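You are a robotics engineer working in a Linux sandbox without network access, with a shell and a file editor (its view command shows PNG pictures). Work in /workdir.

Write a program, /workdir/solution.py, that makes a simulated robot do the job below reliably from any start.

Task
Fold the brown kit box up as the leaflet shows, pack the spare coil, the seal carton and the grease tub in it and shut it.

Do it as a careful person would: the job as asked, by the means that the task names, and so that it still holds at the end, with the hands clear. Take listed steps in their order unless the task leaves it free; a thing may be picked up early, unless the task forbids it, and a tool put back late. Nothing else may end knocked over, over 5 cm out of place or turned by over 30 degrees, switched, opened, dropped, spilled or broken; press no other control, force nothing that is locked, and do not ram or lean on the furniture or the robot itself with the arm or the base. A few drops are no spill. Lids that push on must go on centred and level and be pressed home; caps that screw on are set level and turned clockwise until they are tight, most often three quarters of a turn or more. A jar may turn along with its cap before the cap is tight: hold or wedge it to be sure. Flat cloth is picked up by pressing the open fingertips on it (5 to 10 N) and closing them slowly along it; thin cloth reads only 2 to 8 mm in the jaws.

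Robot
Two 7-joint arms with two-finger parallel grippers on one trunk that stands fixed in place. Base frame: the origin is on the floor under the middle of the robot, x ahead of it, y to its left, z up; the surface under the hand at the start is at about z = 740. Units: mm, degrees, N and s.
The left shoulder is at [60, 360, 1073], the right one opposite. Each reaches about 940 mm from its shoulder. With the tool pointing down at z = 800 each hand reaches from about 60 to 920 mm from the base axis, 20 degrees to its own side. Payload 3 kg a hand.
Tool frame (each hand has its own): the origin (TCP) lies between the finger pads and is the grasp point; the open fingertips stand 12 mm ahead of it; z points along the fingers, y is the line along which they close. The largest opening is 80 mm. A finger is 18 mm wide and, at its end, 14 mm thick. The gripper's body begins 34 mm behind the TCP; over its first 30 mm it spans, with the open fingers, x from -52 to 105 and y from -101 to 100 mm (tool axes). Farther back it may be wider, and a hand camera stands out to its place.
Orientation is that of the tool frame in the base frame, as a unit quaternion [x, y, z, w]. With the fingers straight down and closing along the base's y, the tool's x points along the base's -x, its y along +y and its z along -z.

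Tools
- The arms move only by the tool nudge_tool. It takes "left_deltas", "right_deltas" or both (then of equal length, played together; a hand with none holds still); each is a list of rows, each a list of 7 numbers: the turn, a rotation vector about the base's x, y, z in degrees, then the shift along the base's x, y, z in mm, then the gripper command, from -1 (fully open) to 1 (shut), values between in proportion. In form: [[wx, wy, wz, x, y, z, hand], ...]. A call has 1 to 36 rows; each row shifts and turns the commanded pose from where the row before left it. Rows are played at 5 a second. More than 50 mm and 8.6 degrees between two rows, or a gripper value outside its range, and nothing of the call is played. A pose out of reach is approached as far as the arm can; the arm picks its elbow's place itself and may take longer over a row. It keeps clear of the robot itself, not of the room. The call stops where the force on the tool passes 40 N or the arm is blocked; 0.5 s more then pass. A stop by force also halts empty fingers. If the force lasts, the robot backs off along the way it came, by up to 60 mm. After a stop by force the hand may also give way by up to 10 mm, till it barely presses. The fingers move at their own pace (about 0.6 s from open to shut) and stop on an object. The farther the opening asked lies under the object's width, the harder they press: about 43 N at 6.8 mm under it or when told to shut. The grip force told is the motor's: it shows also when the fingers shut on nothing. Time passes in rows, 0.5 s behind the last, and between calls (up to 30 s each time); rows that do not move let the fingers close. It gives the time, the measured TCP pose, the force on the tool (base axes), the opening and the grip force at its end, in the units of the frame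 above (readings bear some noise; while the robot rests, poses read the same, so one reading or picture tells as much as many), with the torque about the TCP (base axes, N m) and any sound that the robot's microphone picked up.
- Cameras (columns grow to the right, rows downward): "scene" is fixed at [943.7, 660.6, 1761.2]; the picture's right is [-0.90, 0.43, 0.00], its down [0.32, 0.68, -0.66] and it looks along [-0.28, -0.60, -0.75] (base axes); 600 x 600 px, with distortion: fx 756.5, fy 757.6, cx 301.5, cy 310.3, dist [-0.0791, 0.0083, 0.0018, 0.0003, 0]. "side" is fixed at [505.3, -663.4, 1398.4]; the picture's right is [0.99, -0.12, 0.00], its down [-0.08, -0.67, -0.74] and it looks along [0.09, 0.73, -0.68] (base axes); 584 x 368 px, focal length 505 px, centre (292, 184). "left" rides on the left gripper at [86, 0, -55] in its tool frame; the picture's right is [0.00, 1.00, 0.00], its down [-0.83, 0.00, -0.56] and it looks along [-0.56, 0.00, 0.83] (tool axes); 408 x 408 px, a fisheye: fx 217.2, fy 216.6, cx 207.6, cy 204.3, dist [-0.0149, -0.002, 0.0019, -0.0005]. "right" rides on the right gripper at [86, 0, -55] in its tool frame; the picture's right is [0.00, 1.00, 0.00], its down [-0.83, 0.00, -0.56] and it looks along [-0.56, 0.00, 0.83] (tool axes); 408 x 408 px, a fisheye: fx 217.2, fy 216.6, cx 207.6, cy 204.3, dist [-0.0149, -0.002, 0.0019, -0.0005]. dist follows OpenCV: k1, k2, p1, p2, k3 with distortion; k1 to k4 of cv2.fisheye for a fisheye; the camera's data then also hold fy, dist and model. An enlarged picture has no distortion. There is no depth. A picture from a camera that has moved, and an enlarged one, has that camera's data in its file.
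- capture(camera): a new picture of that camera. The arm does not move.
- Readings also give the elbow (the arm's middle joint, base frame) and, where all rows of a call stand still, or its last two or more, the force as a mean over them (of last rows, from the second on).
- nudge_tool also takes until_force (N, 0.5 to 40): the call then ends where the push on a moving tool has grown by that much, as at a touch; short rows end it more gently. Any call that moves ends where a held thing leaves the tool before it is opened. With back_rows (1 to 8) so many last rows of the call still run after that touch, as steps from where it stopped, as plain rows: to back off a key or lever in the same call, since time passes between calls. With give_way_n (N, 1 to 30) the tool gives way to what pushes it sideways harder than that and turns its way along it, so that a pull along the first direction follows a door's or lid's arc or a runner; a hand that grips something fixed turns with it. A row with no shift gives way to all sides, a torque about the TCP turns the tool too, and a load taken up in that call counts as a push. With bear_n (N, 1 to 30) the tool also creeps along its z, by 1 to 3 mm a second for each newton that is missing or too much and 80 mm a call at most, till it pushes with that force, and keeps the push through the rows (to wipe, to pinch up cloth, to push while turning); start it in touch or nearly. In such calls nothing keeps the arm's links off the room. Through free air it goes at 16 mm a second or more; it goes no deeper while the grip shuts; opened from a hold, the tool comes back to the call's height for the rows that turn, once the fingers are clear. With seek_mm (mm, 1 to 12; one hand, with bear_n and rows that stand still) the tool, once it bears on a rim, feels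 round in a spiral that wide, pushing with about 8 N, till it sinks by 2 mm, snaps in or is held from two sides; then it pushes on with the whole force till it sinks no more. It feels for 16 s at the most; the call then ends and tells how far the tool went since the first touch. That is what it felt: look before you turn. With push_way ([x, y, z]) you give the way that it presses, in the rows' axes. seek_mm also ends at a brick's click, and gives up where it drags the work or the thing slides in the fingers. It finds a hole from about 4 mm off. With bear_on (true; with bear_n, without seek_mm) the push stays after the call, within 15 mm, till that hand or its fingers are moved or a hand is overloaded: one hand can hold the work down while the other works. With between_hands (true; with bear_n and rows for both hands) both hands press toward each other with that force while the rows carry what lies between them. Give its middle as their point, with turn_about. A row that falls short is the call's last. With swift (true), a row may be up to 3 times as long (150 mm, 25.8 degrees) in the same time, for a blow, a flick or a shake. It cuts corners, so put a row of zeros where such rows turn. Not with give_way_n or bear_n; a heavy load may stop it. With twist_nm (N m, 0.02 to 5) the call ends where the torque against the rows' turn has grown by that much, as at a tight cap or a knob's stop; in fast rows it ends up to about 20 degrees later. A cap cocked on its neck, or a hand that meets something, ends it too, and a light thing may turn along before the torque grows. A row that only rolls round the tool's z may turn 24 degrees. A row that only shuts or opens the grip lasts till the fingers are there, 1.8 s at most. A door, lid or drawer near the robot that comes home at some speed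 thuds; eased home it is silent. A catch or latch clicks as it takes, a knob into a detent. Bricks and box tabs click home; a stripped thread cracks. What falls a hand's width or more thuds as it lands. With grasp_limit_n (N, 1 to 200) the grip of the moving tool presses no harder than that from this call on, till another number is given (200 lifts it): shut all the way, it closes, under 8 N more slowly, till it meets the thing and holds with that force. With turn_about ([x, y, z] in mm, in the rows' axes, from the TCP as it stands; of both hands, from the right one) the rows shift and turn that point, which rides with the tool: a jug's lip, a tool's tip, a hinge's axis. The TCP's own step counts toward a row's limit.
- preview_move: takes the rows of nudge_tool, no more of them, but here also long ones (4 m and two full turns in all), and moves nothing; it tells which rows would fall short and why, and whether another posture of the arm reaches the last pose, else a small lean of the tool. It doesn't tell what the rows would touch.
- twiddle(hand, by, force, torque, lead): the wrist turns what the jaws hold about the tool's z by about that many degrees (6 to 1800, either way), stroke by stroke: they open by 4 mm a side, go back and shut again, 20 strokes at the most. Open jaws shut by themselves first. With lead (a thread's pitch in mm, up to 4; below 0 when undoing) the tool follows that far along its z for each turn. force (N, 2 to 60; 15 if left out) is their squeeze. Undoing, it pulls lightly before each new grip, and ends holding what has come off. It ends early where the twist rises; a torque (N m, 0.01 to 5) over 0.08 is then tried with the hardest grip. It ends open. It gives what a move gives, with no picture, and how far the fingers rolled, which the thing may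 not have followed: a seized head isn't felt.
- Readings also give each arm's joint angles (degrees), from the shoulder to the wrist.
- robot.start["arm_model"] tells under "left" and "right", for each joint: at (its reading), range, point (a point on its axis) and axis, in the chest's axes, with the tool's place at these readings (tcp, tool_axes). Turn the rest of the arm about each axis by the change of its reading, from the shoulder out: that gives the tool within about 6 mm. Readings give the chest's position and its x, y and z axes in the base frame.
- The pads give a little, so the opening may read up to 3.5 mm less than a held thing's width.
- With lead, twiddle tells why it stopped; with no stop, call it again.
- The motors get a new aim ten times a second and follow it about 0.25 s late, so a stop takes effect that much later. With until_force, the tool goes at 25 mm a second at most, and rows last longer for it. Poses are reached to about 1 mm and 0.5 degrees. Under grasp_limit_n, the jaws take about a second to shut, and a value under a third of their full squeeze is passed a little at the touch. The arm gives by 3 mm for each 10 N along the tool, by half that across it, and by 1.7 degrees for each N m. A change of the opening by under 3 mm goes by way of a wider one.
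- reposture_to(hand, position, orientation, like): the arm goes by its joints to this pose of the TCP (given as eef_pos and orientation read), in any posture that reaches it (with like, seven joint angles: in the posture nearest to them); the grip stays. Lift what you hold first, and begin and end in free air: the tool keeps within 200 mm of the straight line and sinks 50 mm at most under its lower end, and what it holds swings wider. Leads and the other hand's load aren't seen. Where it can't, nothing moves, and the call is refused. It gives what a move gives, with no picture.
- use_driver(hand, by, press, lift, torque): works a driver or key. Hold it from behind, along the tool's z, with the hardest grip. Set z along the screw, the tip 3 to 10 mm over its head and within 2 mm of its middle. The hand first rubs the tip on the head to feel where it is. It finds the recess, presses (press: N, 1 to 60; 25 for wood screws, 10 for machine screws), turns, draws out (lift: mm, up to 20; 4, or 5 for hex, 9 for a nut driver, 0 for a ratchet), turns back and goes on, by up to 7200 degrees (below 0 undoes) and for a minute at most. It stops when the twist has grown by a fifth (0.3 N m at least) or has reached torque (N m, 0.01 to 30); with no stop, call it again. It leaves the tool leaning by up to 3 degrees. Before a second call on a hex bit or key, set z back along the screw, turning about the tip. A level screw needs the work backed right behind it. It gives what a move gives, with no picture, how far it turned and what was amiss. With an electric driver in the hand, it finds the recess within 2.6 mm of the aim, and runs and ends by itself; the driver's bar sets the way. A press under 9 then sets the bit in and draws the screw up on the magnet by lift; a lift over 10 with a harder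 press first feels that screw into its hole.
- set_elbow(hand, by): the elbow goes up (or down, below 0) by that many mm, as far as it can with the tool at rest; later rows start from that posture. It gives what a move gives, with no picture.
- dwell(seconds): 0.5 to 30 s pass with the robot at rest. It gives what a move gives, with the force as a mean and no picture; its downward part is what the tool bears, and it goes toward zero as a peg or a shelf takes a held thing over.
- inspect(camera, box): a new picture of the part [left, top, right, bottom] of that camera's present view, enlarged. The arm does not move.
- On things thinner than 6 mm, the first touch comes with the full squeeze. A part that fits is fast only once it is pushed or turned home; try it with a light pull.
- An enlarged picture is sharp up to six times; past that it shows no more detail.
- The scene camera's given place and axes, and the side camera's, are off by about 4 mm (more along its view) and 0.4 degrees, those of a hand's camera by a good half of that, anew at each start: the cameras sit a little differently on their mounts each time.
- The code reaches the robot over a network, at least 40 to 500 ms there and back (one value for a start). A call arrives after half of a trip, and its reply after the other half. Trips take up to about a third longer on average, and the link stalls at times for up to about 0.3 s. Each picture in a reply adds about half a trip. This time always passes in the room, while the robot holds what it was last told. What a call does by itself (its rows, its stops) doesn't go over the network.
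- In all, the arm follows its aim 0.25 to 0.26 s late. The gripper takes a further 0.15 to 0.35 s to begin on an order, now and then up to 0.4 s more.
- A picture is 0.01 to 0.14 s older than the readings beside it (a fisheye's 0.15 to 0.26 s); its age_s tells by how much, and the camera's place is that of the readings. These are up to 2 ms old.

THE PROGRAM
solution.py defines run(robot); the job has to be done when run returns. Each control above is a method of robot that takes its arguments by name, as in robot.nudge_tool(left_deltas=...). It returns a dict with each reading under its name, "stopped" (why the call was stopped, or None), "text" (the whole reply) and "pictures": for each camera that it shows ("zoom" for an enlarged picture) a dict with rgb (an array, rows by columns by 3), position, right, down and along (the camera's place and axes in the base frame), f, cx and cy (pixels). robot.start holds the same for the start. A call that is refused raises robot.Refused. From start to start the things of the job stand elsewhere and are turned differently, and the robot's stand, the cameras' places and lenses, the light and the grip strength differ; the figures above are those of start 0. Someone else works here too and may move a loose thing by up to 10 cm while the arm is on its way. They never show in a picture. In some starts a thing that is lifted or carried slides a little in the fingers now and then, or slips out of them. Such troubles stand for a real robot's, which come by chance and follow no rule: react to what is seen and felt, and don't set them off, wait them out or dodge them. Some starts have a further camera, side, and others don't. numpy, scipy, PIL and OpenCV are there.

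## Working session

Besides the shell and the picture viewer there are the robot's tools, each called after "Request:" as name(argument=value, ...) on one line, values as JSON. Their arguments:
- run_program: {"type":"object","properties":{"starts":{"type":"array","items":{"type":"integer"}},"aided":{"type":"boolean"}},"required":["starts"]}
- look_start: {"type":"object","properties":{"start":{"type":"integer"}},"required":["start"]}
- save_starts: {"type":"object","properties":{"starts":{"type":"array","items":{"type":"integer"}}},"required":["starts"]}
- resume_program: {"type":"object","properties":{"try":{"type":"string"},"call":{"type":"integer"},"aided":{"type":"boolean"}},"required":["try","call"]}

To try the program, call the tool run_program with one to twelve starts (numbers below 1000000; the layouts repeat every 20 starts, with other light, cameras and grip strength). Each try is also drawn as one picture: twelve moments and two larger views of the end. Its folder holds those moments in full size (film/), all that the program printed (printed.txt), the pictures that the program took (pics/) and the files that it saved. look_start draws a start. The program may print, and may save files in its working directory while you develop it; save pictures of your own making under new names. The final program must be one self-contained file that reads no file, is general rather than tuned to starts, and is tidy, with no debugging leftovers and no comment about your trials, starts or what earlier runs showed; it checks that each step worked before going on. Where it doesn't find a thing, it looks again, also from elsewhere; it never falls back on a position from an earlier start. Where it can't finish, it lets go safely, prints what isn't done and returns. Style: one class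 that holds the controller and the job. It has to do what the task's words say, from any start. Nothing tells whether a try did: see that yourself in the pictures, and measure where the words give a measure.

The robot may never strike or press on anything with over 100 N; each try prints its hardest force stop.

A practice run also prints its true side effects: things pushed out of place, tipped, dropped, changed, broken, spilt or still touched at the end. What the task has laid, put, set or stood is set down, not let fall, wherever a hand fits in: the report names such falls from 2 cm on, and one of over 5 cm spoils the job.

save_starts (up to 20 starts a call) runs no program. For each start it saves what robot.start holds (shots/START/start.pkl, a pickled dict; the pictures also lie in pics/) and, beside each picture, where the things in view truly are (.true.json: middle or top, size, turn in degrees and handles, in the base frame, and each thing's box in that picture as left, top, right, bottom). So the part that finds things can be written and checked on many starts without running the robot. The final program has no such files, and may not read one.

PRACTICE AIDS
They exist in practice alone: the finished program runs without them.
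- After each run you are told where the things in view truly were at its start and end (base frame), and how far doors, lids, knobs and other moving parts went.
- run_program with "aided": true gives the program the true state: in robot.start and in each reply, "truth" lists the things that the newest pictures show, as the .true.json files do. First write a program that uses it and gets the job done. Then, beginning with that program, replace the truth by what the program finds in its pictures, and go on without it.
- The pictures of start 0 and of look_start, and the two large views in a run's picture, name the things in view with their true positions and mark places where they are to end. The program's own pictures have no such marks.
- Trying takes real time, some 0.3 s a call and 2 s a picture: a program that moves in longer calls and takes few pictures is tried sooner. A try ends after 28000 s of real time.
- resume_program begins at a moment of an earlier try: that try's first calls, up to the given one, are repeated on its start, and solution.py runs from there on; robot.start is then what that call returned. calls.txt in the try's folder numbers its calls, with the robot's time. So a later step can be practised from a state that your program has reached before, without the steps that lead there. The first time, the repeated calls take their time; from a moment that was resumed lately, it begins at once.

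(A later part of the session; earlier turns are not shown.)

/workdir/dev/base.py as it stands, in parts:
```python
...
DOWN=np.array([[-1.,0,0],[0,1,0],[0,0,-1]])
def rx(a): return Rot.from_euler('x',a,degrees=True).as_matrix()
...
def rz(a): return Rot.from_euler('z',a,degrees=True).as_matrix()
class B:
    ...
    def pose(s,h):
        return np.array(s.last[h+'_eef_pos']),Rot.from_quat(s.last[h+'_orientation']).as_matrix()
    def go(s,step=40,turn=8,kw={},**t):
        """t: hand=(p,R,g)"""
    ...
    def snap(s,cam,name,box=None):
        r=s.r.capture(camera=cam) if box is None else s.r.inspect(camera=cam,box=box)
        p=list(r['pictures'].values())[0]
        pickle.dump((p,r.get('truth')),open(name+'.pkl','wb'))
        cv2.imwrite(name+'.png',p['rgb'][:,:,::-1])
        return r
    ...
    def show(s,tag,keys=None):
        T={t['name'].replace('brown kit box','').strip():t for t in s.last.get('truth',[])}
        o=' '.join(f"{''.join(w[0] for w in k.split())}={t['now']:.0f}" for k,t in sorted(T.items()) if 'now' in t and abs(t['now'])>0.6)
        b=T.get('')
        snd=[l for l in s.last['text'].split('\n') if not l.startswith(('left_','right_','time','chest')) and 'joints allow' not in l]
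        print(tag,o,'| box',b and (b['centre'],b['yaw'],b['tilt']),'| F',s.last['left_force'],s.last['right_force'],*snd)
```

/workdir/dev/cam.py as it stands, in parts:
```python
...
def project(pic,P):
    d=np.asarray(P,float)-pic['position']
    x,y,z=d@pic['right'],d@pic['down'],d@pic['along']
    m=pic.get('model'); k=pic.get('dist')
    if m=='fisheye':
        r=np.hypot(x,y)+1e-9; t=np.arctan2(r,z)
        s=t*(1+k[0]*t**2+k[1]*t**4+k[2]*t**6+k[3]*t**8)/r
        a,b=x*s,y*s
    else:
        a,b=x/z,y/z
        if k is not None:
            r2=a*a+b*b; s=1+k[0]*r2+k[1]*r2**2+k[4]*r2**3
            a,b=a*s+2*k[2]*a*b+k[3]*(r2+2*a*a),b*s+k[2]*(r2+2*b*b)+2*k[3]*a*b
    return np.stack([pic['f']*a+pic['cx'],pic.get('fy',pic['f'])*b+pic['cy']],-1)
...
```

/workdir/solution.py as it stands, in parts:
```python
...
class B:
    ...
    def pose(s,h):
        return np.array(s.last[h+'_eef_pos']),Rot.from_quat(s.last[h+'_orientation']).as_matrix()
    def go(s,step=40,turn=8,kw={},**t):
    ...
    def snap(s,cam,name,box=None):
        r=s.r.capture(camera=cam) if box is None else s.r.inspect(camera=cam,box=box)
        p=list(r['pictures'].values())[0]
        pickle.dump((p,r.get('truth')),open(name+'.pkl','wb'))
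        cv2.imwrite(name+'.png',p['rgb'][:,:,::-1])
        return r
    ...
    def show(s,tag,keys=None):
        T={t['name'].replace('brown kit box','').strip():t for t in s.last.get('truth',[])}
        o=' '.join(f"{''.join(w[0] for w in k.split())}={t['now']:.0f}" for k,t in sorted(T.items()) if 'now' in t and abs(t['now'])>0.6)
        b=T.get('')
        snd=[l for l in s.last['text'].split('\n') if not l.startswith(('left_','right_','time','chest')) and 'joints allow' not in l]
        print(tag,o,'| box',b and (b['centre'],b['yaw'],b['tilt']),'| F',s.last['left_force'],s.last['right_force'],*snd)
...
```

View /tmp/m.png

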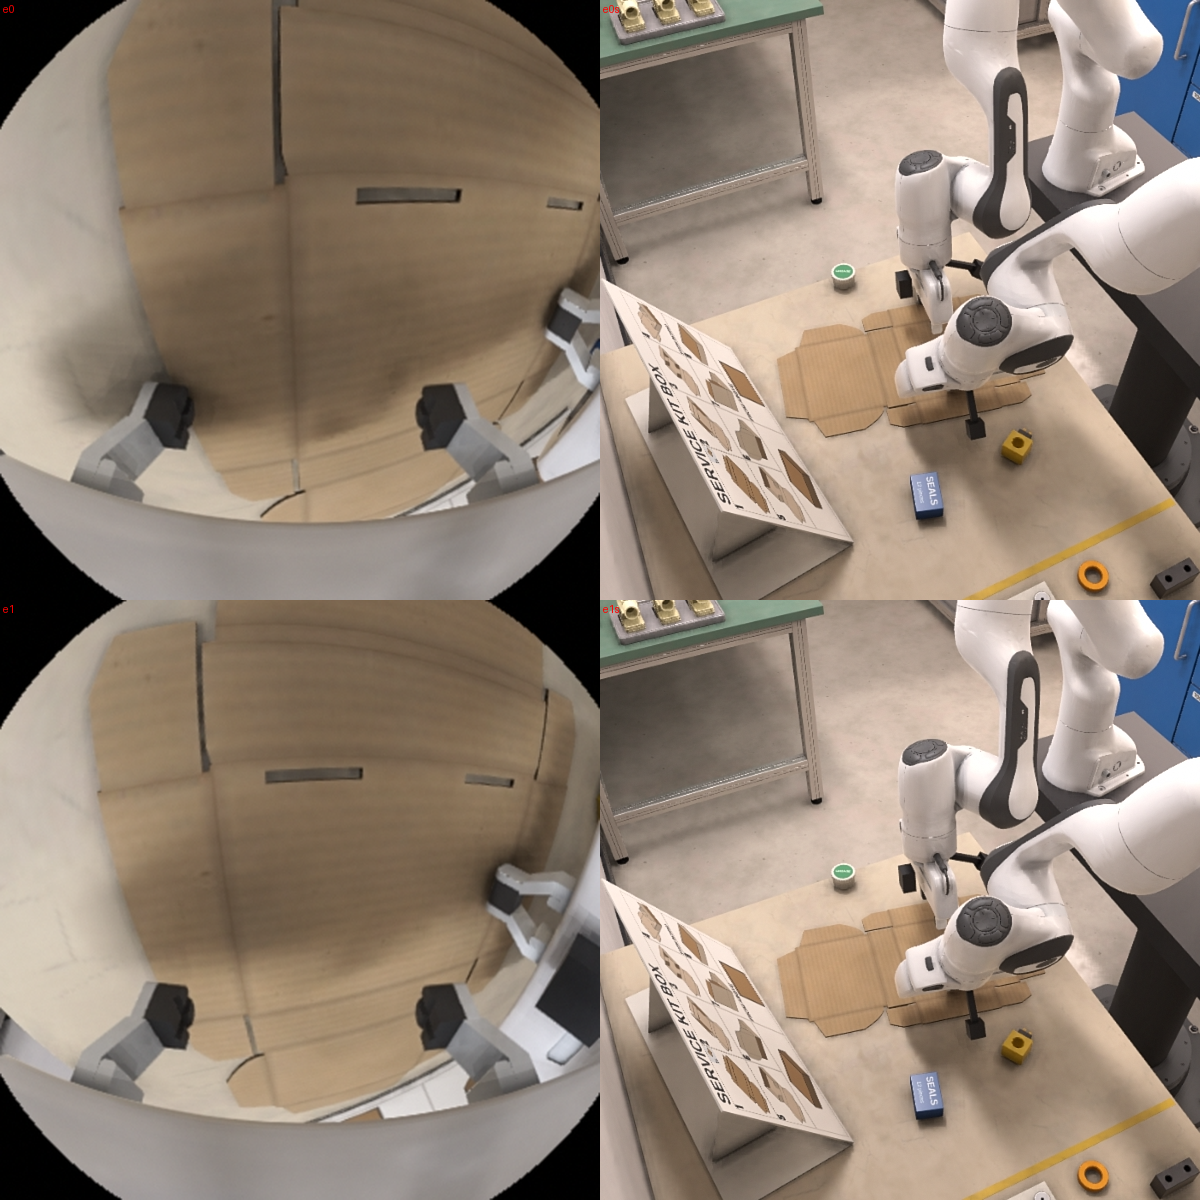

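```bash
cd /workdir; cat dev/base.py > solution.py; cat >> solution.py <<'EOF'
def run(robot):
    b=B(robot)
    C=np.array([551,-33,740.]); Q=rz(-11.4)
    W=lambda u,v,z: C+Q@[u,v,z]
    RL=Q@rx(-20)@rz(-90)@DOWN
    tipL=np.array([0,0,12.])
    b.go(left=(W(0,65,60)-RL@tipL,RL,1),right=(W(0,-150,100),Q@DOWN,-1))
    b.go(left=(W(0,65,8)-RL@tipL,RL,1))
    b.last=robot.nudge_tool(left_deltas=[[0,0,0,0,0,0,1]]*5,bear_n=15,bear_on=True)
    print(Q.T@(b.pose('left')[0]+RL@tipL-C)); b.show('hold')
    RR=Q@rx(4)@DOWN
    tip=np.array([0,-40,12.])
    P=lambda: Q.T@(b.pose('right')[0]+b.pose('right')[1]@tip-C)
    b.go(right=(W(0,-133,15)-RR@tip,RR,-1))
    b.go(right=(W(0,-133,-5)-RR@tip,RR,-1),step=2,kw=dict(until_force=3))
    p=P(); print(p); b.show('table')
    z0=p[2]+0.3
    b.go(right=(W(0,-133,z0)-RR@tip,RR,-1))
    b.go(right=(W(0,-120,z0)-RR@tip,RR,-1),step=1,kw=dict(until_force=3))
    p=P(); print(p); b.show('edge')
    b.snap('scene','e0s')
    r=-81.5-p[1]-1.5
    for a in (0,5,10,20,30,45,60):
        a_=np.radians(a)
        b.go(right=(W(0,-81.5-r*np.cos(a_),z0+r*np.sin(a_))-RR@tip,RR,-1),step=3)
        b.last=robot.dwell(seconds=1)
        b.show(f'arc {a} {P()}')
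    b.snap('right','e1'); b.snap('scene','e1s')
    b.go(right=(W(0,-135,25)-RR@tip,RR,-1),step=5); b.show('rel')
    b.last=robot.dwell(seconds=10); b.show('wait')
    for v in (-100,-90,-80,-70,-60,-50):
        b.go(right=(W(0,v,27)-RR@tip,RR,-1),step=5); b.last=robot.dwell(seconds=1); b.show(f'push {v}')
        b.go(right=(W(0,-135,27)-RR@tip,RR,-1),step=10); b.show('rel')
    for i in range(3):
        b.last=robot.dwell(seconds=10); b.show('wait')
EOF
sed -i 's/,\*snd)/,*[x[:60] for x in snd])/; s/print(.STOP.,s.last\[.stopped.\]);//' dev/base.py solution.py
```

```text
(no output)
```

Request:
run_program(starts=[0], aided=true)

```text
start 0: the program ran to its end; ended at 126 s after 47 calls; force stops 1, the hardest at 43 N; side effects: kit box is still touched; picture: runs/008_start0/film.png
truly, at the start (base frame, mm): brown kit box middle [551.0, -33.0, 741.0], turned -101.0 degrees; spare coil middle [527.0, 181.0, 754.0], turned 120.0 degrees; brown kit box inside top [553.0, -34.0, 743.0], turned -101.0 degrees; seal carton middle [693.0, 196.0, 753.0], turned 73.0 degrees; grease tub middle [635.0, -268.0, 754.0], turned 151.0 degrees; brown kit box right side middle [530.0, -134.0, 741.0], turned to 0.0 degrees (shut 90.0, open 0.0); brown kit box right back ear middle [619.0, -152.0, 741.0], turned to 0.0 degrees (shut 90.0, open 0.0); brown kit box right front ear middle [440.0, -116.0, 741.0], turned to -0.0 degrees (shut 90.0, open 0.0); brown kit box right lid wing middle [708.0, -160.0, 741.0], turned to 0.0 degrees (shut 90.0, open 0.0); locating ring middle [538.0, 402.0, 745.0], turned 90.0 degrees; sprue bush middle [628.0, 407.0, 761.0], turned -90.0 degrees; brown kit box left front ear middle [481.0, 86.0, 741.0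], turned to -0.0 degrees (shut 90.0, open 0.0); brown kit box back wall middle [640.0, -51.0, 741.0], turned to -0.0 degrees (shut 90.0, open 0.0); brown kit box left side middle [572.0, 68.0, 741.0], turned to 0.0 degrees (shut 90.0, open 0.0); spacer block middle [443.0, 457.0, 757.0], turned -90.0 degrees; lifting eye middle [688.0, 407.0, 773.0], turned -90.0 degrees
truly, at the end (base frame, mm): brown kit box middle [564.0, -18.0, 741.0], turned -100.0 degrees; spare coil middle [527.0, 181.0, 754.0], turned 120.0 degrees; brown kit box inside top [566.0, -18.0, 743.0], turned -100.0 degrees; seal carton middle [693.0, 196.0, 753.0], turned 73.0 degrees; grease tub middle [635.0, -268.0, 754.0], turned 151.0 degrees; brown kit box left side middle [583.0, 84.0, 742.0], turned to 0.1 degrees (shut 90.0, open 0.0); brown kit box right side middle [546.0, -119.0, 742.0], turned to 0.7 degrees (shut 90.0, open 0.0); brown kit box right front ear middle [455.0, -103.0, 742.0], turned to -0.0 degrees (shut 90.0, open 0.0); brown kit box left back ear middle [671.0, 67.0, 742.0], turned to 0.1 degrees (shut 90.0, open 0.0); brown kit box left front ear middle [491.0, 100.0, 742.0], turned to 0.0 degrees (shut 90.0, open 0.0); brown kit box right back ear middle [635.0, -135.0, 742.0], turned to 0.0 degrees (shut 90.0, open 0.0); brown kit box front wall middle [475.0, -2.0, 742.0], turned to 0.0 degrees (shut 90.0, open 0.0); brown kit box back wall middle [654.0, -34.0, 741.0], turned to -0.0 degrees (shut 90.0, open 0.0); brown kit box wall top middle [451.0, 3.0, 742.0], turned to -0.0 degrees (shut 90.0, open 0.0); brown kit box inner wall middle [426.0, 7.0, 742.0], turned to -0.0 degrees (shut 90.0, open 0.0); brown kit box left lid wing middle [757.0, 42.0, 742.0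], turned to 0.0 degrees (shut 90.0, open 0.0)
truly, parts that move: brown kit box right side turns from 90 (shut) to 0 (open) degrees: 0 at the start, 0 to 0.7 on the way, 0.7 at the end; brown kit box right back ear turns from 90 (shut) to 0 (open) degrees: 0 at the start, 0 to 0 on the way, 0 at the end; brown kit box right front ear turns from 90 (shut) to 0 (open) degrees: -0 at the start, -0 to -0 on the way, -0 at the end; brown kit box right lid wing turns from 90 (shut) to 0 (open) degrees: 0 at the start, 0 to 0 on the way, -0 at the end; brown kit box left front ear turns from 90 (shut) to 0 (open) degrees: -0 at the start, -0 to -0 on the way, 0 at the end; brown kit box back wall turns from 90 (shut) to 0 (open) degrees: -0 at the start, -0 to 0.1 on the way, -0 at the end; brown kit box left side turns from 90 (shut) to 0 (open) degrees: 0 at the start, 0 to 0.1 on the way, 0.1 at the end; brown kit box left back ear turns from 90 (shut) to 0 (open) degrees: 0 at the start, 0 to 0.1 on the way, 0.1 at the end
2.0, -35.0, 741.0], -102.0, 0) | F [-2.6, 3.2, 14.8] [-0.6, -3.6, 0.5]
arc 5 [  -0.5 -122.8    5.1] rs=1 | box ([553.0, -35.0, 741.0], -102.0, 0) | F [-2.3, 2.3, 15.7] [0.4, -0.9, 0.0]
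arc 10 [  -0.5 -123.5    9.1] rs=1 | box ([553.0, -35.0, 741.0], -102.0, 0) | F [-1.2, 2.4, 15.2] [-0.1, 0.8, -0.1]
arc 20 [  -0.  -123.2   15.2] rs=1 | box ([553.0, -35.0, 741.0], -102.0, 0) | F [-1.3, 2.1, 15.5] [0.3, 0.2, 0.4]
arc 30 [  -0.5 -118.4   22.7] rs=1 | box ([553.0, -35.0, 741.0], -102.0, 0) | F [-1.2, 2.4, 15.0] [0.1, -0.1, 0.6]
arc 45 [   1.  -113.    31.5] rs=1 | box ([553.0, -35.0, 741.0], -102.0, 0) | F [-2.7, 2.8, 15.6] [-0.5, 1.1, -0.8]
arc 60 [  -0.4 -102.4   40. ] rs=1 | box ([553.0, -35.0, 741.0], -102.0, 0) | F [-0.3, 2.2, 13.8] [-0.1, -0.4, 0.6]
rel rs=1 | box ([553.0, -35.0, 741.0], -102.0, 0) | F [-0.3, 1.5, 15.2] [0.0, -0.7, -0.1]
wait rs=1 | box ([553.0, -35.0, 741.0], -102.0, 0) | F [0.5, 1.2, 14.5] [0.1, -0.9, 0.9]
push -100 rs=1 | box ([553.0, -35.0, 741.0], -102.0, 0) | F [-0.7, 2.5, 14.0] [0.1, 0.3, -0.3]
rel rs=1 | box ([553.0, -35.0, 741.0], -102.0, 0) | F [-0.3, 2.3, 14.7] [-0.1, 0.0, -0.5]
push -90 rs=1 | box ([554.0, -34.0, 741.0], -101.0, 0) | F [0.8, 7.0, 14.8] [-4.2, -10.1, 1.8]
rel rs=1 | box ([554.0, -34.0, 741.0], -101.0, 0) | F [0.8, 5.4, 14.7] [-0.8, 0.4, -0.4]
push -80 rs=1 | box ([557.0, -29.0, 741.0], -101.0, 0) | F [3.4, 15.5, 11.4] [-4.5, -19.0, 0.4]
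rel rs=1 | box ([554.0, -34.0, 741.0], -101.0, 0) | F [0.8, 5.4, 14.5] [-0.3, -0.3, 0.4]
push -70 rs=1 | box ([559.0, -25.0, 741.0], -101.0, 0) | F [8.5, 24.0, 6.2] [-8.4, -27.7, 2.6]
rel rs=1 | box ([555.0, -34.0, 741.0], -101.0, 0) | F [2.1, 4.8, 14.3] [0.0, 0.3, 0.1]
push -60 rs=1 | box ([561.0, -22.0, 741.0], -101.0, 0) | F [6.3, 34.0, 3.2] [-6.7, -34.9, 0.1]
rel rs=1 | box ([556.0, -33.0, 741.0], -100.0, 0) | F [0.5, 4.1, 14.9] [-0.4, 0.5, -0.2]
push -50 rs=1 | box ([564.0, -18.0, 741.0], -100.0, 0) | F [0.3, 0.8, -0.6] [-0.3, 0.0, -0.5] stops so far: 1, the hardest at 43 N
rel rs=1 | box ([564.0, -18.0, 742.0], -100.0, 0) | F [1.1, -0.3, -0.8] [-0.7, 0.6, -0.1] stops so far: 1, the hardest at 43 N
wait rs=1 | box ([564.0, -18.0, 741.0], -100.0, 0) | F [1.0, 0.1, 0.1] [-0.5, -0.5, 0.0] stops so far: 1, the hardest at 43 N
wait rs=1 | box ([564.0, -18.0, 741.0], -100.0, 0) | F [-0.7, -0.5, 0.3] [-0.8, 0.0, 0.2] stops so far: 1, the hardest at 43 N
wait rs=1 | box ([564.0, -18.0, 741.0], -100.0, 0) | F [0.5, 0.6, -0.1] [-1.2, -0.7, -0.7] stops so far: 1, the hardest at 43 N
```

```bash
cd /workdir/runs/008_start0; cut -c1-220 printed.txt
```

```text
[ 2.6 63.1  6. ]
hold  | box ([552.0, -35.0, 741.0], -102.0, 0) | F [-1.5, 5.2, 13.3] [0.5, -1.1, -0.3]
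[   0.1 -133.5    1.2]
table  | box ([552.0, -35.0, 741.0], -102.0, 0) | F [-2.6, 2.8, 15.4] [0.4, -0.5, 2.1] stopped in row 8 (right hand): the force on the tool changed
[   1.  -126.1    2.7]
edge  | box ([552.0, -35.0, 741.0], -102.0, 0) | F [-2.6, 3.8, 14.7] [-0.9, -1.0, -0.7] stopped in row 11 (right hand): the force on the tool change
arc 0 [   1.  -126.     1.5]  | box ([552.0, -35.0, 741.0], -102.0, 0) | F [-2.6, 3.2, 14.8] [-0.6, -3.6, 0.5]
arc 5 [  -0.5 -122.8    5.1] rs=1 | box ([553.0, -35.0, 741.0], -102.0, 0) | F [-2.3, 2.3, 15.7] [0.4, -0.9, 0.0]
arc 10 [  -0.5 -123.5    9.1] rs=1 | box ([553.0, -35.0, 741.0], -102.0, 0) | F [-1.2, 2.4, 15.2] [-0.1, 0.8, -0.1]
arc 20 [  -0.  -123.2   15.2] rs=1 | box ([553.0, -35.0, 741.0], -102.0, 0) | F [-1.3, 2.1, 15.5] [0.3, 0.2, 0.4]
arc 30 [  -0.5 -118.4   22.7] rs=1 | box ([553.0, -35.0, 741.0], -102.0, 0) | F [-1.2, 2.4, 15.0] [0.1, -0.1, 0.6]
arc 45 [   1.  -113.    31.5] rs=1 | box ([553.0, -35.0, 741.0], -102.0, 0) | F [-2.7, 2.8, 15.6] [-0.5, 1.1, -0.8]
arc 60 [  -0.4 -102.4   40. ] rs=1 | box ([553.0, -35.0, 741.0], -102.0, 0) | F [-0.3, 2.2, 13.8] [-0.1, -0.4, 0.6]
rel rs=1 | box ([553.0, -35.0, 741.0], -102.0, 0) | F [-0.3, 1.5, 15.2] [0.0, -0.7, -0.1]
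wait rs=1 | box ([553.0, -35.0, 741.0], -102.0, 0) | F [0.5, 1.2, 14.5] [0.1, -0.9, 0.9]
push -100 rs=1 | box ([553.0, -35.0, 741.0], -102.0, 0) | F [-0.7, 2.5, 14.0] [0.1, 0.3, -0.3]
rel rs=1 | box ([553.0, -35.0, 741.0], -102.0, 0) | F [-0.3, 2.3, 14.7] [-0.1, 0.0, -0.5]
push -90 rs=1 | box ([554.0, -34.0, 741.0], -101.0, 0) | F [0.8, 7.0, 14.8] [-4.2, -10.1, 1.8]
rel rs=1 | box ([554.0, -34.0, 741.0], -101.0, 0) | F [0.8, 5.4, 14.7] [-0.8, 0.4, -0.4]
push -80 rs=1 | box ([557.0, -29.0, 741.0], -101.0, 0) | F [3.4, 15.5, 11.4] [-4.5, -19.0, 0.4]
rel rs=1 | box ([554.0, -34.0, 741.0], -101.0, 0) | F [0.8, 5.4, 14.5] [-0.3, -0.3, 0.4]
push -70 rs=1 | box ([559.0, -25.0, 741.0], -101.0, 0) | F [8.5, 24.0, 6.2] [-8.4, -27.7, 2.6]
rel rs=1 | box ([555.0, -34.0, 741.0], -101.0, 0) | F [2.1, 4.8, 14.3] [0.0, 0.3, 0.1]
push -60 rs=1 | box ([561.0, -22.0, 741.0], -101.0, 0) | F [6.3, 34.0, 3.2] [-6.7, -34.9, 0.1]
rel rs=1 | box ([556.0, -33.0, 741.0], -100.0, 0) | F [0.5, 4.1, 14.9] [-0.4, 0.5, -0.2]
push -50 rs=1 | box ([564.0, -18.0, 741.0], -100.0, 0) | F [0.3, 0.8, -0.6] [-0.3, 0.0, -0.5] stops so far: 1, the hardest at 43 N
rel rs=1 | box ([564.0, -18.0, 742.0], -100.0, 0) | F [1.1, -0.3, -0.8] [-0.7, 0.6, -0.1] stops so far: 1, the hardest at 43 N
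wait rs=1 | box ([564.0, -18.0, 741.0], -100.0, 0) | F [1.0, 0.1, 0.1] [-0.5, -0.5, 0.0] stops so far: 1, the hardest at 43 N
wait rs=1 | box ([564.0, -18.0, 741.0], -100.0, 0) | F [-0.7, -0.5, 0.3] [-0.8, 0.0, 0.2] stops so far: 1, the hardest at 43 N
wait rs=1 | box ([564.0, -18.0, 741.0], -100.0, 0) | F [0.5, 0.6, -0.1] [-1.2, -0.7, -0.7] stops so far: 1, the hardest at 43 N
```

```bash
cd /workdir; cat dev/base.py > solution.py; cat >> solution.py <<'EOF'
def run(robot):
    b=B(robot)
    p,R=b.pose('right'); cmd=p.copy()
    def mv(d,n=1,**kw):
        nonlocal cmd
        b.last=robot.nudge_tool(right_deltas=[[0,0,0,*[x/n for x in d],-1]]*n,**kw); cmd=cmd+d
        p,R1=b.pose('right'); print(d,n,'err',p-cmd,np.round(np.degrees(Rot.from_matrix(R1@R.T).as_rotvec()),1),b.last['time_s'])
    mv([0,100,-200],8)
    for d in ([0,0,0],[0,0,0],[0,0,-1],[0,0,-1],[0,0,-1],[0,0,-1],[0,1,0],[0,1,0],[0,1,0],[0,1,0],[0,0,1],[0,0,1],[0,0,1],[0,0,1],[1,0,0],[1,0,0],[1,0,0],[0,0,0]): mv(d)
    for d in ([0,20,0],[0,-20,0],[0,20,0],[0,-20,0],[20,0,0],[-20,0,0],[0,0,20],[0,0,-20],[0,0,20],[0,0,-20]): mv(d,5)
    mv([0,0,0],10)
EOF
```

```text
(no output)
```

Request:
run_program(starts=[0])

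```text
start 0: the program ran to its end; ended at 42 s after 30 calls; force stops 0; side effects: none; picture: runs/009_start0/film.png
truly, at the start (base frame, mm): brown kit box middle [551.0, -33.0, 741.0], turned -101.0 degrees; spare coil middle [527.0, 181.0, 754.0], turned 120.0 degrees; brown kit box inside top [553.0, -34.0, 743.0], turned -101.0 degrees; seal carton middle [693.0, 196.0, 753.0], turned 73.0 degrees; grease tub middle [635.0, -268.0, 754.0], turned 151.0 degrees; brown kit box right side middle [530.0, -134.0, 741.0], turned to 0.0 degrees (shut 90.0, open 0.0); brown kit box right back ear middle [619.0, -152.0, 741.0], turned to 0.0 degrees (shut 90.0, open 0.0); brown kit box right front ear middle [440.0, -116.0, 741.0], turned to -0.0 degrees (shut 90.0, open 0.0); brown kit box right lid wing middle [708.0, -160.0, 741.0], turned to 0.0 degrees (shut 90.0, open 0.0); locating ring middle [538.0, 402.0, 745.0], turned 90.0 degrees; sprue bush middle [628.0, 407.0, 761.0], turned -90.0 degrees; brown kit box left front ear middle [481.0, 86.0, 741.0], turned to -0.0 degrees (shut 90.0, open 0.0); brown kit box back wall middle [640.0, -51.0, 741.0], turned to -0.0 degrees (shut 90.0, open 0.0); brown kit box left side middle [572.0, 68.0, 741.0], turned to 0.0 degrees (shut 90.0, open 0.0); spacer block middle [443.0, 457.0, 757.0], turned -90.0 degrees; lifting eye middle [688.0, 407.0, 773.0], turned -90.0 degrees
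truly, at the end (base frame, mm): brown kit box middle [551.0, -33.0, 741.0], turned -101.0 degrees; spare coil middle [527.0, 181.0, 754.0], turned 120.0 degrees; brown kit box inside top [553.0, -34.0, 743.0], turned -101.0 degrees; seal carton middle [693.0, 196.0, 753.0], turned 73.0 degrees; grease tub middle [635.0, -268.0, 754.0], turned 151.0 degrees; brown kit box right side middle [530.0, -134.0, 741.0], turned to 0.0 degrees (shut 90.0, open 0.0); brown kit box right back ear middle [619.0, -152.0, 741.0], turned to 0.0 degrees (shut 90.0, open 0.0); brown kit box right front ear middle [440.0, -116.0, 741.0], turned to -0.0 degrees (shut 90.0, open 0.0); brown kit box back wall middle [640.0, -51.0, 741.0], turned to -0.0 degrees (shut 90.0, open 0.0); brown kit box front wall middle [462.0, -15.0, 741.0], turned to -0.0 degrees (shut 90.0, open 0.0); brown kit box wall top middle [438.0, -10.0, 741.0], turned to -0.0 degrees (shut 90.0, open 0.0); brown kit box right lid wing middle [708.0, -160.0, 741.0], turned to 0.0 degrees (shut 90.0, open 0.0); brown kit box inner wall middle [414.0, -5.0, 741.0], turned to 0.0 degrees (shut 90.0, open 0.0); brown kit box lid middle [724.0, -68.0, 741.0], turned to 0.0 degrees (shut 90.0, open 0.0); brown kit box left side middle [572.0, 68.0, 741.0], turned to 0.0 degrees (shut 90.0, open 0.0); brown kit box left back ear middle [660.0, 50.0, 741.0], turned to 0.0 degrees (shut 90.0, open 0.0)
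truly, parts that move: brown kit box right side turns from 90 (shut) to 0 (open) degrees: 0 at the start, 0 to 0 on the way, 0 at the end; brown kit box right back ear turns from 90 (shut) to 0 (open) degrees: 0 at the start, 0 to 0 on the way, 0 at the end; brown kit box right front ear turns from 90 (shut) to 0 (open) degrees: -0 at the start, -0 to -0 on the way, -0 at the end; brown kit box right lid wing turns from 90 (shut) to 0 (open) degrees: 0 at the start, 0 to 0 on the way, 0 at the end; brown kit box left front ear turns from 90 (shut) to 0 (open) degrees: -0 at the start, -0 to -0 on the way, -0 at the end; brown kit box back wall turns from 90 (shut) to 0 (open) degrees: -0 at the start, -0 to -0 on the way, -0 at the end; brown kit box left side turns from 90 (shut) to 0 (open) degrees: 0 at the start, 0 to 0 on the way, 0 at the end; brown kit box front wall turns from 90 (shut) to 0 (open) degrees: -0 at the start, -0 to -0 on the way, -0 at the end
[0, 100, -200] 8 err [-2.1  0.8  1.2] [-0.1  0.   0. ] 2.3
[0, 0, 0] 1 err [-2.2  0.5  1.3] [0. 0. 0.] 3.4
[0, 0, 0] 1 err [-2.2  0.5  1.3] [0. 0. 0.] 4.4
[0, 0, -1] 1 err [-1.1  0.   1.5] [0. 0. 0.] 5.4
[0, 0, -1] 1 err [-1.3  0.1  1.4] [0. 0. 0.] 6.4
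[0, 0, -1] 1 err [-1.   0.3  1.3] [0. 0. 0.] 7.4
[0, 0, -1] 1 err [-1.1  0.4  1. ] [0. 0. 0.] 8.4
[0, 1, 0] 1 err [-0.1  0.5  1.2] [0. 0. 0.] 9.5
[0, 1, 0] 1 err [0.  0.5 1. ] [0. 0. 0.] 10.5
[0, 1, 0] 1 err [0.7 0.4 1.1] [0. 0. 0.] 11.5
[0, 1, 0] 1 err [-0.2 -0.5  1.1] [0. 0. 0.] 12.5
[0, 0, 1] 1 err [-0.1  0.8  1.1] [0. 0. 0.] 13.6
[0, 0, 1] 1 err [0.8 0.5 1.1] [0. 0. 0.] 14.6
[0, 0, 1] 1 err [-0.2  0.1  0.3] [0. 0. 0.] 15.6
[0, 0, 1] 1 err [0.2 0.1 0.9] [0. 0. 0.] 16.6
[1, 0, 0] 1 err [ 0.  -0.7  0.6] [0. 0. 0.] 17.6
[1, 0, 0] 1 err [ 0.5 -0.9 -0.3] [0. 0. 0.] 18.6
[1, 0, 0] 1 err [-1.  -0.9  0.9] [0. 0. 0.] 19.7
[0, 0, 0] 1 err [-0.9 -0.9  0.9] [0. 0. 0.] 20.7
[0, 20, 0] 5 err [ 0.7 -0.2  0. ] [0.  0.  0.1] 22.5
[0, -20, 0] 5 err [ 0.4  0.1 -0.2] [0. 0. 0.] 24.3
[0, 20, 0] 5 err [ 0.2 -0.2  1. ] [0.  0.  0.1] 26.1
[0, -20, 0] 5 err [ 0.8 -1.2 -0.1] [0. 0. 0.] 27.9
[20, 0, 0] 5 err [ 0.  -0.8  1.1] [0. 0. 0.] 29.8
[-20, 0, 0] 5 err [-0.1 -0.1 -1.1] [0.  0.  0.1] 31.6
[0, 0, 20] 5 err [ 0.2 -0.4 -0.2] [0. 0. 0.] 33.4
[0, 0, -20] 5 err [-0.2  0.1  0.9] [0. 0. 0.] 35.2
[0, 0, 20] 5 err [ 0.3 -0.5 -0.9] [0.  0.  0.1] 37.0
[0, 0, -20] 5 err [-0.7 -0.5  1.1] [0. 0. 0.] 38.9
[0, 0, 0] 10 err [-0.3 -0.9  1. ] [0. 0. 0.] 41.7
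```

```bash
cd /workdir; cat > dev/base.py <<'EOF'
import numpy as np, cv2, pickle
from scipy.spatial.transform import Rotation as Rot
np.set_printoptions(precision=1,suppress=True,linewidth=200)
DOWN=np.array([[-1.,0,0],[0,1,0],[0,0,-1]])
def rx(a): return Rot.from_euler('x',a,degrees=True).as_matrix()
def ry(a): return Rot.from_euler('y',a,degrees=True).as_matrix()
def rz(a): return Rot.from_euler('z',a,degrees=True).as_matrix()
def cs(a): return np.cos(np.radians(a)),np.sin(np.radians(a))
H=('left','right')
def at(p,R,w=0,pt=(0,0,12)):
    """pose with the tool point pt at p (box frame)"""
    return (np.array(p,float)-R@np.array(pt,float),R,w)
class B:
    def __init__(s,robot):
        s.r=robot; s.last=robot.start; s.C=np.zeros(3); s.Q=np.eye(3); s.cmd={}; s.w={h:s.last[h+'_gripper_width'] if s.last[h+'_gripper_width']<78 else 80 for h in H}
        for h in H: s.sync(h)
    def frame(s,c,yaw): s.C=np.array([c[0],c[1],740.]); s.Q=rz(yaw)
    def T(s): return {t['name'].replace('brown kit box','').strip():t for t in s.last.get('truth',[])}
    def trueframe(s):
        T=s.T(); b=T['']; yaw=b['yaw']+90
        ax=[(np.degrees(np.arctan2(t['pivot'][1]-b['centre'][1],t['pivot'][0]-b['centre'][0]))) for k,t in T.items() if k=='lid flap']
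        s.frame(b['centre'],yaw)
    def meas(s,h): return np.array(s.last[h+'_eef_pos']),Rot.from_quat(s.last[h+'_orientation']).as_matrix()
    def P(s,h,pt=(0,0,12)):
        p,R=s.meas(h); return s.Q.T@(p+R@np.array(pt,float)-s.C)
    def F(s,h): return s.Q.T@np.array(s.last[h+'_force'])
    def sync(s,h):
        p,R=s.meas(h); f=R.T@np.array(s.last[h+'_force'])
        if np.linalg.norm(f)>2.5: p=p-R@(f*[.15,.15,.3])
        s.cmd[h]=(p,R)
    def now(s,h):
        p,R=s.cmd[h]; return (s.Q.T@(p-s.C),s.Q.T@R,s.w[h])
    def go(s,left=None,right=None,step=40,turn=8,still=0,**kw):
        t={h:(v if isinstance(v,list) else [v]) for h,v in zip(H,(left,right)) if v is not None}
        rows={h:[] for h in t}; cur={h:(*s.cmd[h],s.w[h]) for h in t}; trail={h:[] for h in t}
        for k in range(max(map(len,t.values()))):
            D={}; n=1
            for h,v in t.items():
                p,R,w=v[min(k,len(v)-1)]; p=s.C+s.Q@p; R=s.Q@R; p0,R0,w0=cur[h]
                r=np.degrees(Rot.from_matrix(R@R0.T).as_rotvec()); D[h]=(r,p-p0,w0,w); cur[h]=(p,R,w)
                n=max(n,int(np.ceil(np.linalg.norm(r)/turn)),int(np.ceil(np.linalg.norm(p-p0)/step)))
            for h,(r,d,w0,w) in D.items():
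                rows[h]+=[[*map(float,r/n),*map(float,d/n),float(1-w/40)] for i in range(n)]
        for h in t: rows[h]+=[[0]*6+[rows[h][-1][6]]]*still
        N=len(rows[h])
        for k in range(0,N,36):
            s.last=s.r.nudge_tool(**{h+'_deltas':rows[h][k:k+36] for h in t},**kw)
            if s.last['stopped'] or 'out of reach' in s.last['text']: break
        bad=s.last['stopped'] or 'out of reach' in s.last['text']
        for h in t:
            s.w[h]=cur[h][2]
            if bad or 'bear_n' in kw or 'give_way_n' in kw: s.sync(h)
            else: s.cmd[h]=cur[h][:2]
        if bad and 'as was asked' not in (s.last['stopped'] or ''): s.show('!!')
        return not bad
    def rel(s,h,d,w=None):
        p,R,w0=s.now(h); return (p+d,R,w0 if w is None else w)
    def bear(s,h,n,rows=4):
        s.go(**{h:s.now(h)},still=rows-1,bear_n=n,bear_on=True)
    def wait(s,t): s.last=s.r.dwell(seconds=t)
    def snap(s,cam,name,box=None):
        r=s.r.capture(camera=cam) if box is None else s.r.inspect(camera=cam,box=box)
        p=list(r['pictures'].values())[0]
        pickle.dump((p,r.get('truth')),open(name+'.pkl','wb'))
        cv2.imwrite(name+'.png',p['rgb'][:,:,::-1])
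        if 'truth' in r: s.last['truth']=r['truth']
        return p
    def zoom(s,cam,name,pt=(0,0,20),r=170):
        p=s.r.start['pictures'][cam] if cam in s.r.start.get('pictures',{}) else s.r.capture(camera=cam)['pictures'][cam]
        d=s.C+s.Q@pt-p['position']; z=d@p['along']; x=p['cx']+p['f']*(d@p['right'])/z; y=p['cy']+p['f']*(d@p['down'])/z; k=r*p['f']/z
        h,w=p['rgb'].shape[:2]
        return s.snap(cam,name,[int(max(0,x-k)),int(max(0,y-k)),int(min(w,x+k)),int(min(h,y+k))])
    def show(s,tag,*a):
        T=s.T()
        o=' '.join(f"{''.join(w[0] for w in k.split())}={t['now']:.0f}" for k,t in sorted(T.items()) if 'now' in t and abs(t['now'])>0.6)
        b=T.get('')
        snd=[l[:110] for l in s.last['text'].split('\n') if not l.startswith(('left_','right_','time','chest','stops so')) and 'joints allow' not in l and 'as was asked' not in l]
        print(tag,*a,'|',o,'|',b and f"{s.Q.T@(b['centre']-s.C)} {b['yaw']:.0f} {b['tilt']}",'|',s.F('left'),s.F('right'),*snd)
EOF
cat > dev/mk.sh <<'EOF'
#!/bin/bash
# usage: mk.sh file ; builds solution.py from base + file, with console output diverted to log.txt
cd /workdir; cat dev/base.py "$@" > solution.py
cat >> solution.py <<'EOT'
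_run=run
def run(robot):
    import contextlib
    with open('log.txt','w') as f, contextlib.redirect_stdout(f): _run(robot)
EOT
EOF
chmod +x dev/mk.sh
cat > dev/log.sh <<'EOF'
#!/bin/bash
cd /workdir/runs; d=$(ls | tail -1); echo $d; cut -c1-${1:-200} $d/log.txt
EOF
chmod +x dev/log.sh
cat > dev/e.py <<'EOF'
def run(robot):
    b=B(robot); b.frame([551,-33],-11.4)
    RL=rx(-30)@rz(-90)@DOWN
    b.go(at((0,68,60),RL),at((0,-150,100),DOWN,80))
    b.go(at((0,68,7),RL),step=15)
    b.go(at((0,68,-5),RL),step=2,until_force=3)
    b.go(b.rel('left',[0,0,-5]),still=3); b.show('hold',b.P('left'))
    RR=rx(4)@DOWN; tip=(0,-40,12)
    A=lambda v,z: at((0,v,z),RR,80,tip)
    for pre in (2,4,6):
        b.go(right=A(-133,15)); b.go(right=A(-133,0.5),step=3,still=3); b.show('table',b.P('right',tip))
        b.go(right=A(-125+pre,0.5),step=2,still=3); b.show('edge',b.P('right',tip))
        r=43.5-pre
        for a in (3,6,10,15,20):
            c,s_=cs(a)
            b.go(right=A(-81.5-r*c,0.5+r*s_),step=3,still=3)
            b.show(f'arc {a}',b.P('right',tip))
        if b.T()['right side']['now']>8: break
    for v,z in ((-105,22),(-95,25),(-88,25),(-83,25),(-130,25),(-78,25),(-130,25),(-70,25),(-130,25),(-60,25),(-130,25)):
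        b.go(right=A(v,z),step=5,still=3); b.show('push',b.P('right',tip))
    for i in range(3): b.wait(10); b.show('wait')
EOF
dev/mk.sh dev/e.py
```

```text
(no output)
```

Request:
run_program(starts=[0], aided=true)

```text
start 0: the program ran to its end; ended at 119 s after 42 calls; force stops 0; side effects: kit box is still touched; picture: runs/010_start0/film.png
truly, at the start (base frame, mm): brown kit box middle [551.0, -33.0, 741.0], turned -101.0 degrees; spare coil middle [527.0, 181.0, 754.0], turned 120.0 degrees; brown kit box inside top [553.0, -34.0, 743.0], turned -101.0 degrees; seal carton middle [693.0, 196.0, 753.0], turned 73.0 degrees; grease tub middle [635.0, -268.0, 754.0], turned 151.0 degrees; brown kit box right side middle [530.0, -134.0, 741.0], turned to 0.0 degrees (shut 90.0, open 0.0); brown kit box right back ear middle [619.0, -152.0, 741.0], turned to 0.0 degrees (shut 90.0, open 0.0); brown kit box right front ear middle [440.0, -116.0, 741.0], turned to -0.0 degrees (shut 90.0, open 0.0); brown kit box right lid wing middle [708.0, -160.0, 741.0], turned to 0.0 degrees (shut 90.0, open 0.0); locating ring middle [538.0, 402.0, 745.0], turned 90.0 degrees; sprue bush middle [628.0, 407.0, 761.0], turned -90.0 degrees; brown kit box left front ear middle [481.0, 86.0, 741.0], turned to -0.0 degrees (shut 90.0, open 0.0); brown kit box back wall middle [640.0, -51.0, 741.0], turned to -0.0 degrees (shut 90.0, open 0.0); brown kit box left side middle [572.0, 68.0, 741.0], turned to 0.0 degrees (shut 90.0, open 0.0); spacer block middle [443.0, 457.0, 757.0], turned -90.0 degrees; lifting eye middle [688.0, 407.0, 773.0], turned -90.0 degrees
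truly, at the end (base frame, mm): brown kit box middle [553.0, -32.0, 741.0], turned -101.0 degrees; spare coil middle [527.0, 181.0, 754.0], turned 120.0 degrees; brown kit box inside top [555.0, -32.0, 743.0], turned -101.0 degrees; seal carton middle [693.0, 196.0, 753.0], turned 73.0 degrees; grease tub middle [635.0, -268.0, 754.0], turned 151.0 degrees; brown kit box left side middle [573.0, 70.0, 742.0], turned to 0.1 degrees (shut 90.0, open 0.0); brown kit box right side middle [533.0, -133.0, 742.0], turned to -0.0 degrees (shut 90.0, open 0.0); brown kit box left back ear middle [662.0, 52.0, 742.0], turned to 0.1 degrees (shut 90.0, open 0.0); brown kit box left front ear middle [482.0, 87.0, 742.0], turned to 0.0 degrees (shut 90.0, open 0.0); brown kit box right front ear middle [442.0, -115.0, 742.0], turned to 0.0 degrees (shut 90.0, open 0.0); brown kit box right back ear middle [622.0, -150.0, 742.0], turned to 0.0 degrees (shut 90.0, open 0.0); brown kit box back wall middle [642.0, -49.0, 741.0], turned to 0.1 degrees (shut 90.0, open 0.0); brown kit box front wall middle [464.0, -14.0, 742.0], turned to 0.0 degrees (shut 90.0, open 0.0); brown kit box wall top middle [440.0, -9.0, 742.0], turned to -0.0 degrees (shut 90.0, open 0.0); brown kit box inner wall middle [416.0, -5.0, 742.0], turned to -0.0 degrees (shut 90.0, open 0.0); brown kit box left lid wing middle [747.0, 25.0, 742.0], turned to 0.0 degrees (shut 90.0, open 0.0)
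truly, parts that move: brown kit box right side turns from 90 (shut) to 0 (open) degrees: 0 at the start, 0 to 0 on the way, -0 at the end; brown kit box right back ear turns from 90 (shut) to 0 (open) degrees: 0 at the start, 0 to 0 on the way, 0 at the end; brown kit box right front ear turns from 90 (shut) to 0 (open) degrees: -0 at the start, -0 to -0 on the way, 0 at the end; brown kit box right lid wing turns from 90 (shut) to 0 (open) degrees: 0 at the start, 0 to 0 on the way, -0 at the end; brown kit box left front ear turns from 90 (shut) to 0 (open) degrees: -0 at the start, -0 to -0 on the way, 0 at the end; brown kit box back wall turns from 90 (shut) to 0 (open) degrees: -0 at the start, -0 to 0.1 on the way, 0.1 at the end; brown kit box left side turns from 90 (shut) to 0 (open) degrees: 0 at the start, 0 to 0.1 on the way, 0.1 at the end; brown kit box left back ear turns from 90 (shut) to 0 (open) degrees: 0 at the start, 0 to 0.1 on the way, 0.1 at the end
```

```bash
/workdir/dev/log.sh
```

```text
010_start0
hold [ 0.8 67.6  7.5] |  | [0. 0. 1.] -102 0 | [-4.5 -0.2 11.2] [ 0.1 -0.6 -0.3]
table [  -1.2 -135.4    3.1] |  | [ 0.2 -1.   1. ] -102 0 | [-1.3 -0.6 11.8] [ 0.5  0.7 -0.4]
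edge [  -0.2 -125.5    3.5] |  | [ 0.2 -1.   1. ] -102 0 | [-2.2 -0.3 11.7] [ 0.3  0.3 -0.2]
arc 3 [  -0.4 -125.6    5.5] |  | [ 0.2 -1.   1. ] -102 0 | [-2.2 -0.  12.2] [ 0.7  0.4 -0.2]
arc 6 [  -0.3 -124.9    8.5] |  | [ 0.2 -1.   1. ] -102 0 | [-2.  -0.3 10.7] [-0.1  0.2  0.4]
arc 10 [  -0.4 -124.8   10.9] |  | [ 0.2 -1.   1. ] -102 0 | [-1.2 -1.  11.2] [ 1.2 -0.2  0.8]
arc 15 [  -0.5 -123.8   13.5] |  | [ 0.2 -1.   1. ] -102 0 | [-2.7 -0.7 11.3] [ 0.5  0.1 -0.5]
arc 20 [   0.2 -123.2   17. ] |  | [ 0.2 -1.   1. ] -102 0 | [-1.4 -0.1 10.2] [-0.6  0.6 -0.2]
table [  -0.4 -134.6    3.3] |  | [ 1.2 -0.8  1. ] -102 0 | [-1.9 -0.4 11.4] [ 0.6 -0.4  0.3]
edge [  -1.  -123.     4.3] |  | [ 1.2 -0.8  1. ] -102 0 | [-1.7  0.2 11.1] [ 1.6  0.  -0.7]
arc 3 [  -0.3 -123.1    5.5] |  | [1.  0.2 1. ] -102 0 | [-1.3 -0.8 11. ] [ 0.3 -0.4  0.2]
arc 6 [  -1.5 -123.     8.4] |  | [1.  0.2 1. ] -102 0 | [-1.1  0.3 10.6] [ 0.7  0.  -0.2]
arc 10 [  -0.8 -123.3   10.6] |  | [1.  0.2 1. ] -102 0 | [-2.   0.6 10.4] [ 0.  -0.7 -0.4]
arc 15 [  -0.5 -121.2   13.4] |  | [1.  0.2 1. ] -102 0 | [-2.  -0.6 10.8] [ 0.3 -0.  -0.4]
arc 20 [  -0.3 -120.9   17.4] |  | [1.  0.2 1. ] -102 0 | [-0.9 -0.3 10.8] [-0.3 -0.1 -0.7]
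table [   0.8 -135.7    2.8] |  | [1.  0.2 1. ] -102 0 | [-0.5 -1.4 11.1] [ 0.5  0.3 -0.1]
edge [  -0.  -120.8    3.7] |  | [1.  0.2 1. ] -102 0 | [-1.3 -1.1 10.9] [-1.4  0.6 -0.1]
arc 3 [  -0.2 -120.9    5.6] |  | [1.  0.2 1. ] -102 0 | [-1.5 -0.5 10.8] [-0.2 -0.6 -0.5]
arc 6 [  -0.  -119.9    6.9] |  | [1.  0.2 1. ] -102 0 | [-0.5 -0.1 10.3] [-0.3  0.9  0.6]
arc 10 [  -1.4 -119.7   10.1] |  | [1.  0.2 1. ] -102 0 | [-0.6 -0.6 10.5] [0.1 0.3 0.4]
arc 15 [  -0.8 -119.1   12.4] |  | [1.  0.2 1. ] -102 0 | [-0.9  0.1 11.4] [-0.5  0.6 -0.4]
arc 20 [  -0.6 -117.5   16.1] |  | [1.  0.2 1. ] -102 0 | [-1.1 -0.6 11.6] [-0.1 -0.6 -0.4]
push [   0.2 -107.1   24.5] |  | [1.  0.2 1. ] -102 0 | [-1.7 -0.5 10.1] [-0.1 -0.6  0.5]
push [ -0.7 -97.8  28. ] |  | [1.  0.2 1. ] -102 0 | [-1.3 -0.3 11. ] [ 0.  -0.5 -0.6]
push [ -1.1 -89.8  27.5] |  | [1.  0.2 1. ] -102 0 | [-0.1 -0.8 11.3] [-0.3  0.5  0. ]
push [ -0.6 -84.2  26.9] |  | [1.  0.2 1. ] -102 0 | [-1.2 -1.1 10.8] [-0.2 -0.6 -1.1]
push [   0.  -130.2   26.9] |  | [1.  0.2 1. ] -102 0 | [-1.4 -0.8 11.1] [ 1.   0.  -0.2]
push [ -0.1 -80.1  28.8] |  | [1.  0.2 1. ] -102 0 | [-0.6 -0.9 10.4] [ 0.4 -0.8  0.4]
push [   0.1 -131.1   28.1] |  | [1.  0.2 1. ] -102 0 | [-1.2  0.4 10.9] [-0.9 -1.   0.4]
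push [  0.6 -75.1  27.9] |  | [1.6 2.4 1. ] -101 0 | [ 1.6  5.6 10.2] [-1.4 -7.5  0.8]
push [   0.1 -131.6   28.5] |  | [1.6 2.4 1. ] -101 0 | [0.5 3.3 9.8] [-0.2  0.4 -1. ]
push [  1.4 -68.1  25.5] |  | [3.7 6.9 1. ] -101 0 | [-0.3 14.1  9. ] [ -0.9 -16.2   2.6]
push [   0.  -131.6   27.8] |  | [2.5 2.6 1. ] -101 0 | [ 0.3  2.8 10.4] [0.2 0.5 0.5]
wait |  | [1.6 2.4 1. ] -101 0 | [ 1.5  3.  10.7] [ 0.1 -0.7  0.9]
wait |  | [1.8 1.4 1. ] -101 0 | [1.  3.1 9.7] [ 0.3 -0.6  0.1]
wait |  | [1.8 1.4 1. ] -101 0 | [-0.3  2.8 10.5] [ 0.4 -0.7 -0.9]
```

```bash
cd /workdir; python3 - <<'EOF'
s=open('dev/base.py').read()
s=s.replace("""    def sync(s,h):
        p,R=s.meas(h); f=R.T@np.array(s.last[h+'_force'])
        if np.linalg.norm(f)>2.5: p=p-R@(f*[.15,.15,.3])
        s.cmd[h]=(p,R)""","""    def sync(s,h,k=1):
        p,R=s.meas(h); f=R.T@np.array(s.last[h+'_force'])
        if np.linalg.norm(f)>2.5: p=p-R@(f*[.15,.15,.3])
        if k<1:
            p0,R0=s.cmd[h]
            if np.linalg.norm(f)>2.5: return
            p=p0+k*(p-p0); R=Rot.from_rotvec(k*Rot.from_matrix(R@R0.T).as_rotvec()).as_matrix()@R0
        s.cmd[h]=(p,R)""")
s=s.replace("else: s.cmd[h]=cur[h][:2]","else: s.cmd[h]=cur[h][:2]; s.sync(h,.6)")
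open('dev/base.py','w').write(s)
EOF
cat > dev/e.py <<'EOF'
def run(robot):
    b=B(robot); b.frame([551,-33],-11.4)
    RL=rx(-40)@rz(-90)@DOWN
    b.go(at((0,70,60),RL),at((0,-150,100),DOWN,80))
    b.go(at((0,70,9),RL),step=15)
    b.go(at((0,70,-5),RL),step=2,until_force=3)
    b.go(b.rel('left',[0,0,-6]),still=3); b.show('hold',b.P('left'))
    RR=rx(4)@DOWN; tip=(0,-40,12)
    A=lambda v,z: at((0,v,z),RR,80,tip)
    for pre in (2,4,6):
        b.go(right=A(-133,15));b.go(right=A(-133,5)); b.go(right=A(-133,0),step=3,still=3); b.show('table',b.P('right',tip))
        b.go(right=A(-125+pre,0.),step=2,still=3); b.show('edge',b.P('right',tip))
        r=43.5-pre
        for a in (3,6,10,15,20):
            c,s_=cs(a)
            b.go(right=A(-81.5-r*c,0.+r*s_),step=3,still=3)
            b.show(f'arc {a}',b.P('right',tip))
        if b.T()['right side']['now']>8: break
    for v,z in ((-105,22),(-95,25),(-88,25),(-83,25),(-130,25),(-78,25),(-130,25),(-70,25),(-130,25),(-60,25),(-130,25)):
        b.go(right=A(v,z),step=5,still=3); b.show('push',b.P('right',tip))
    for i in range(3): b.wait(10); b.show('wait')
EOF
dev/mk.sh dev/e.py
```

```text
(no output)
```

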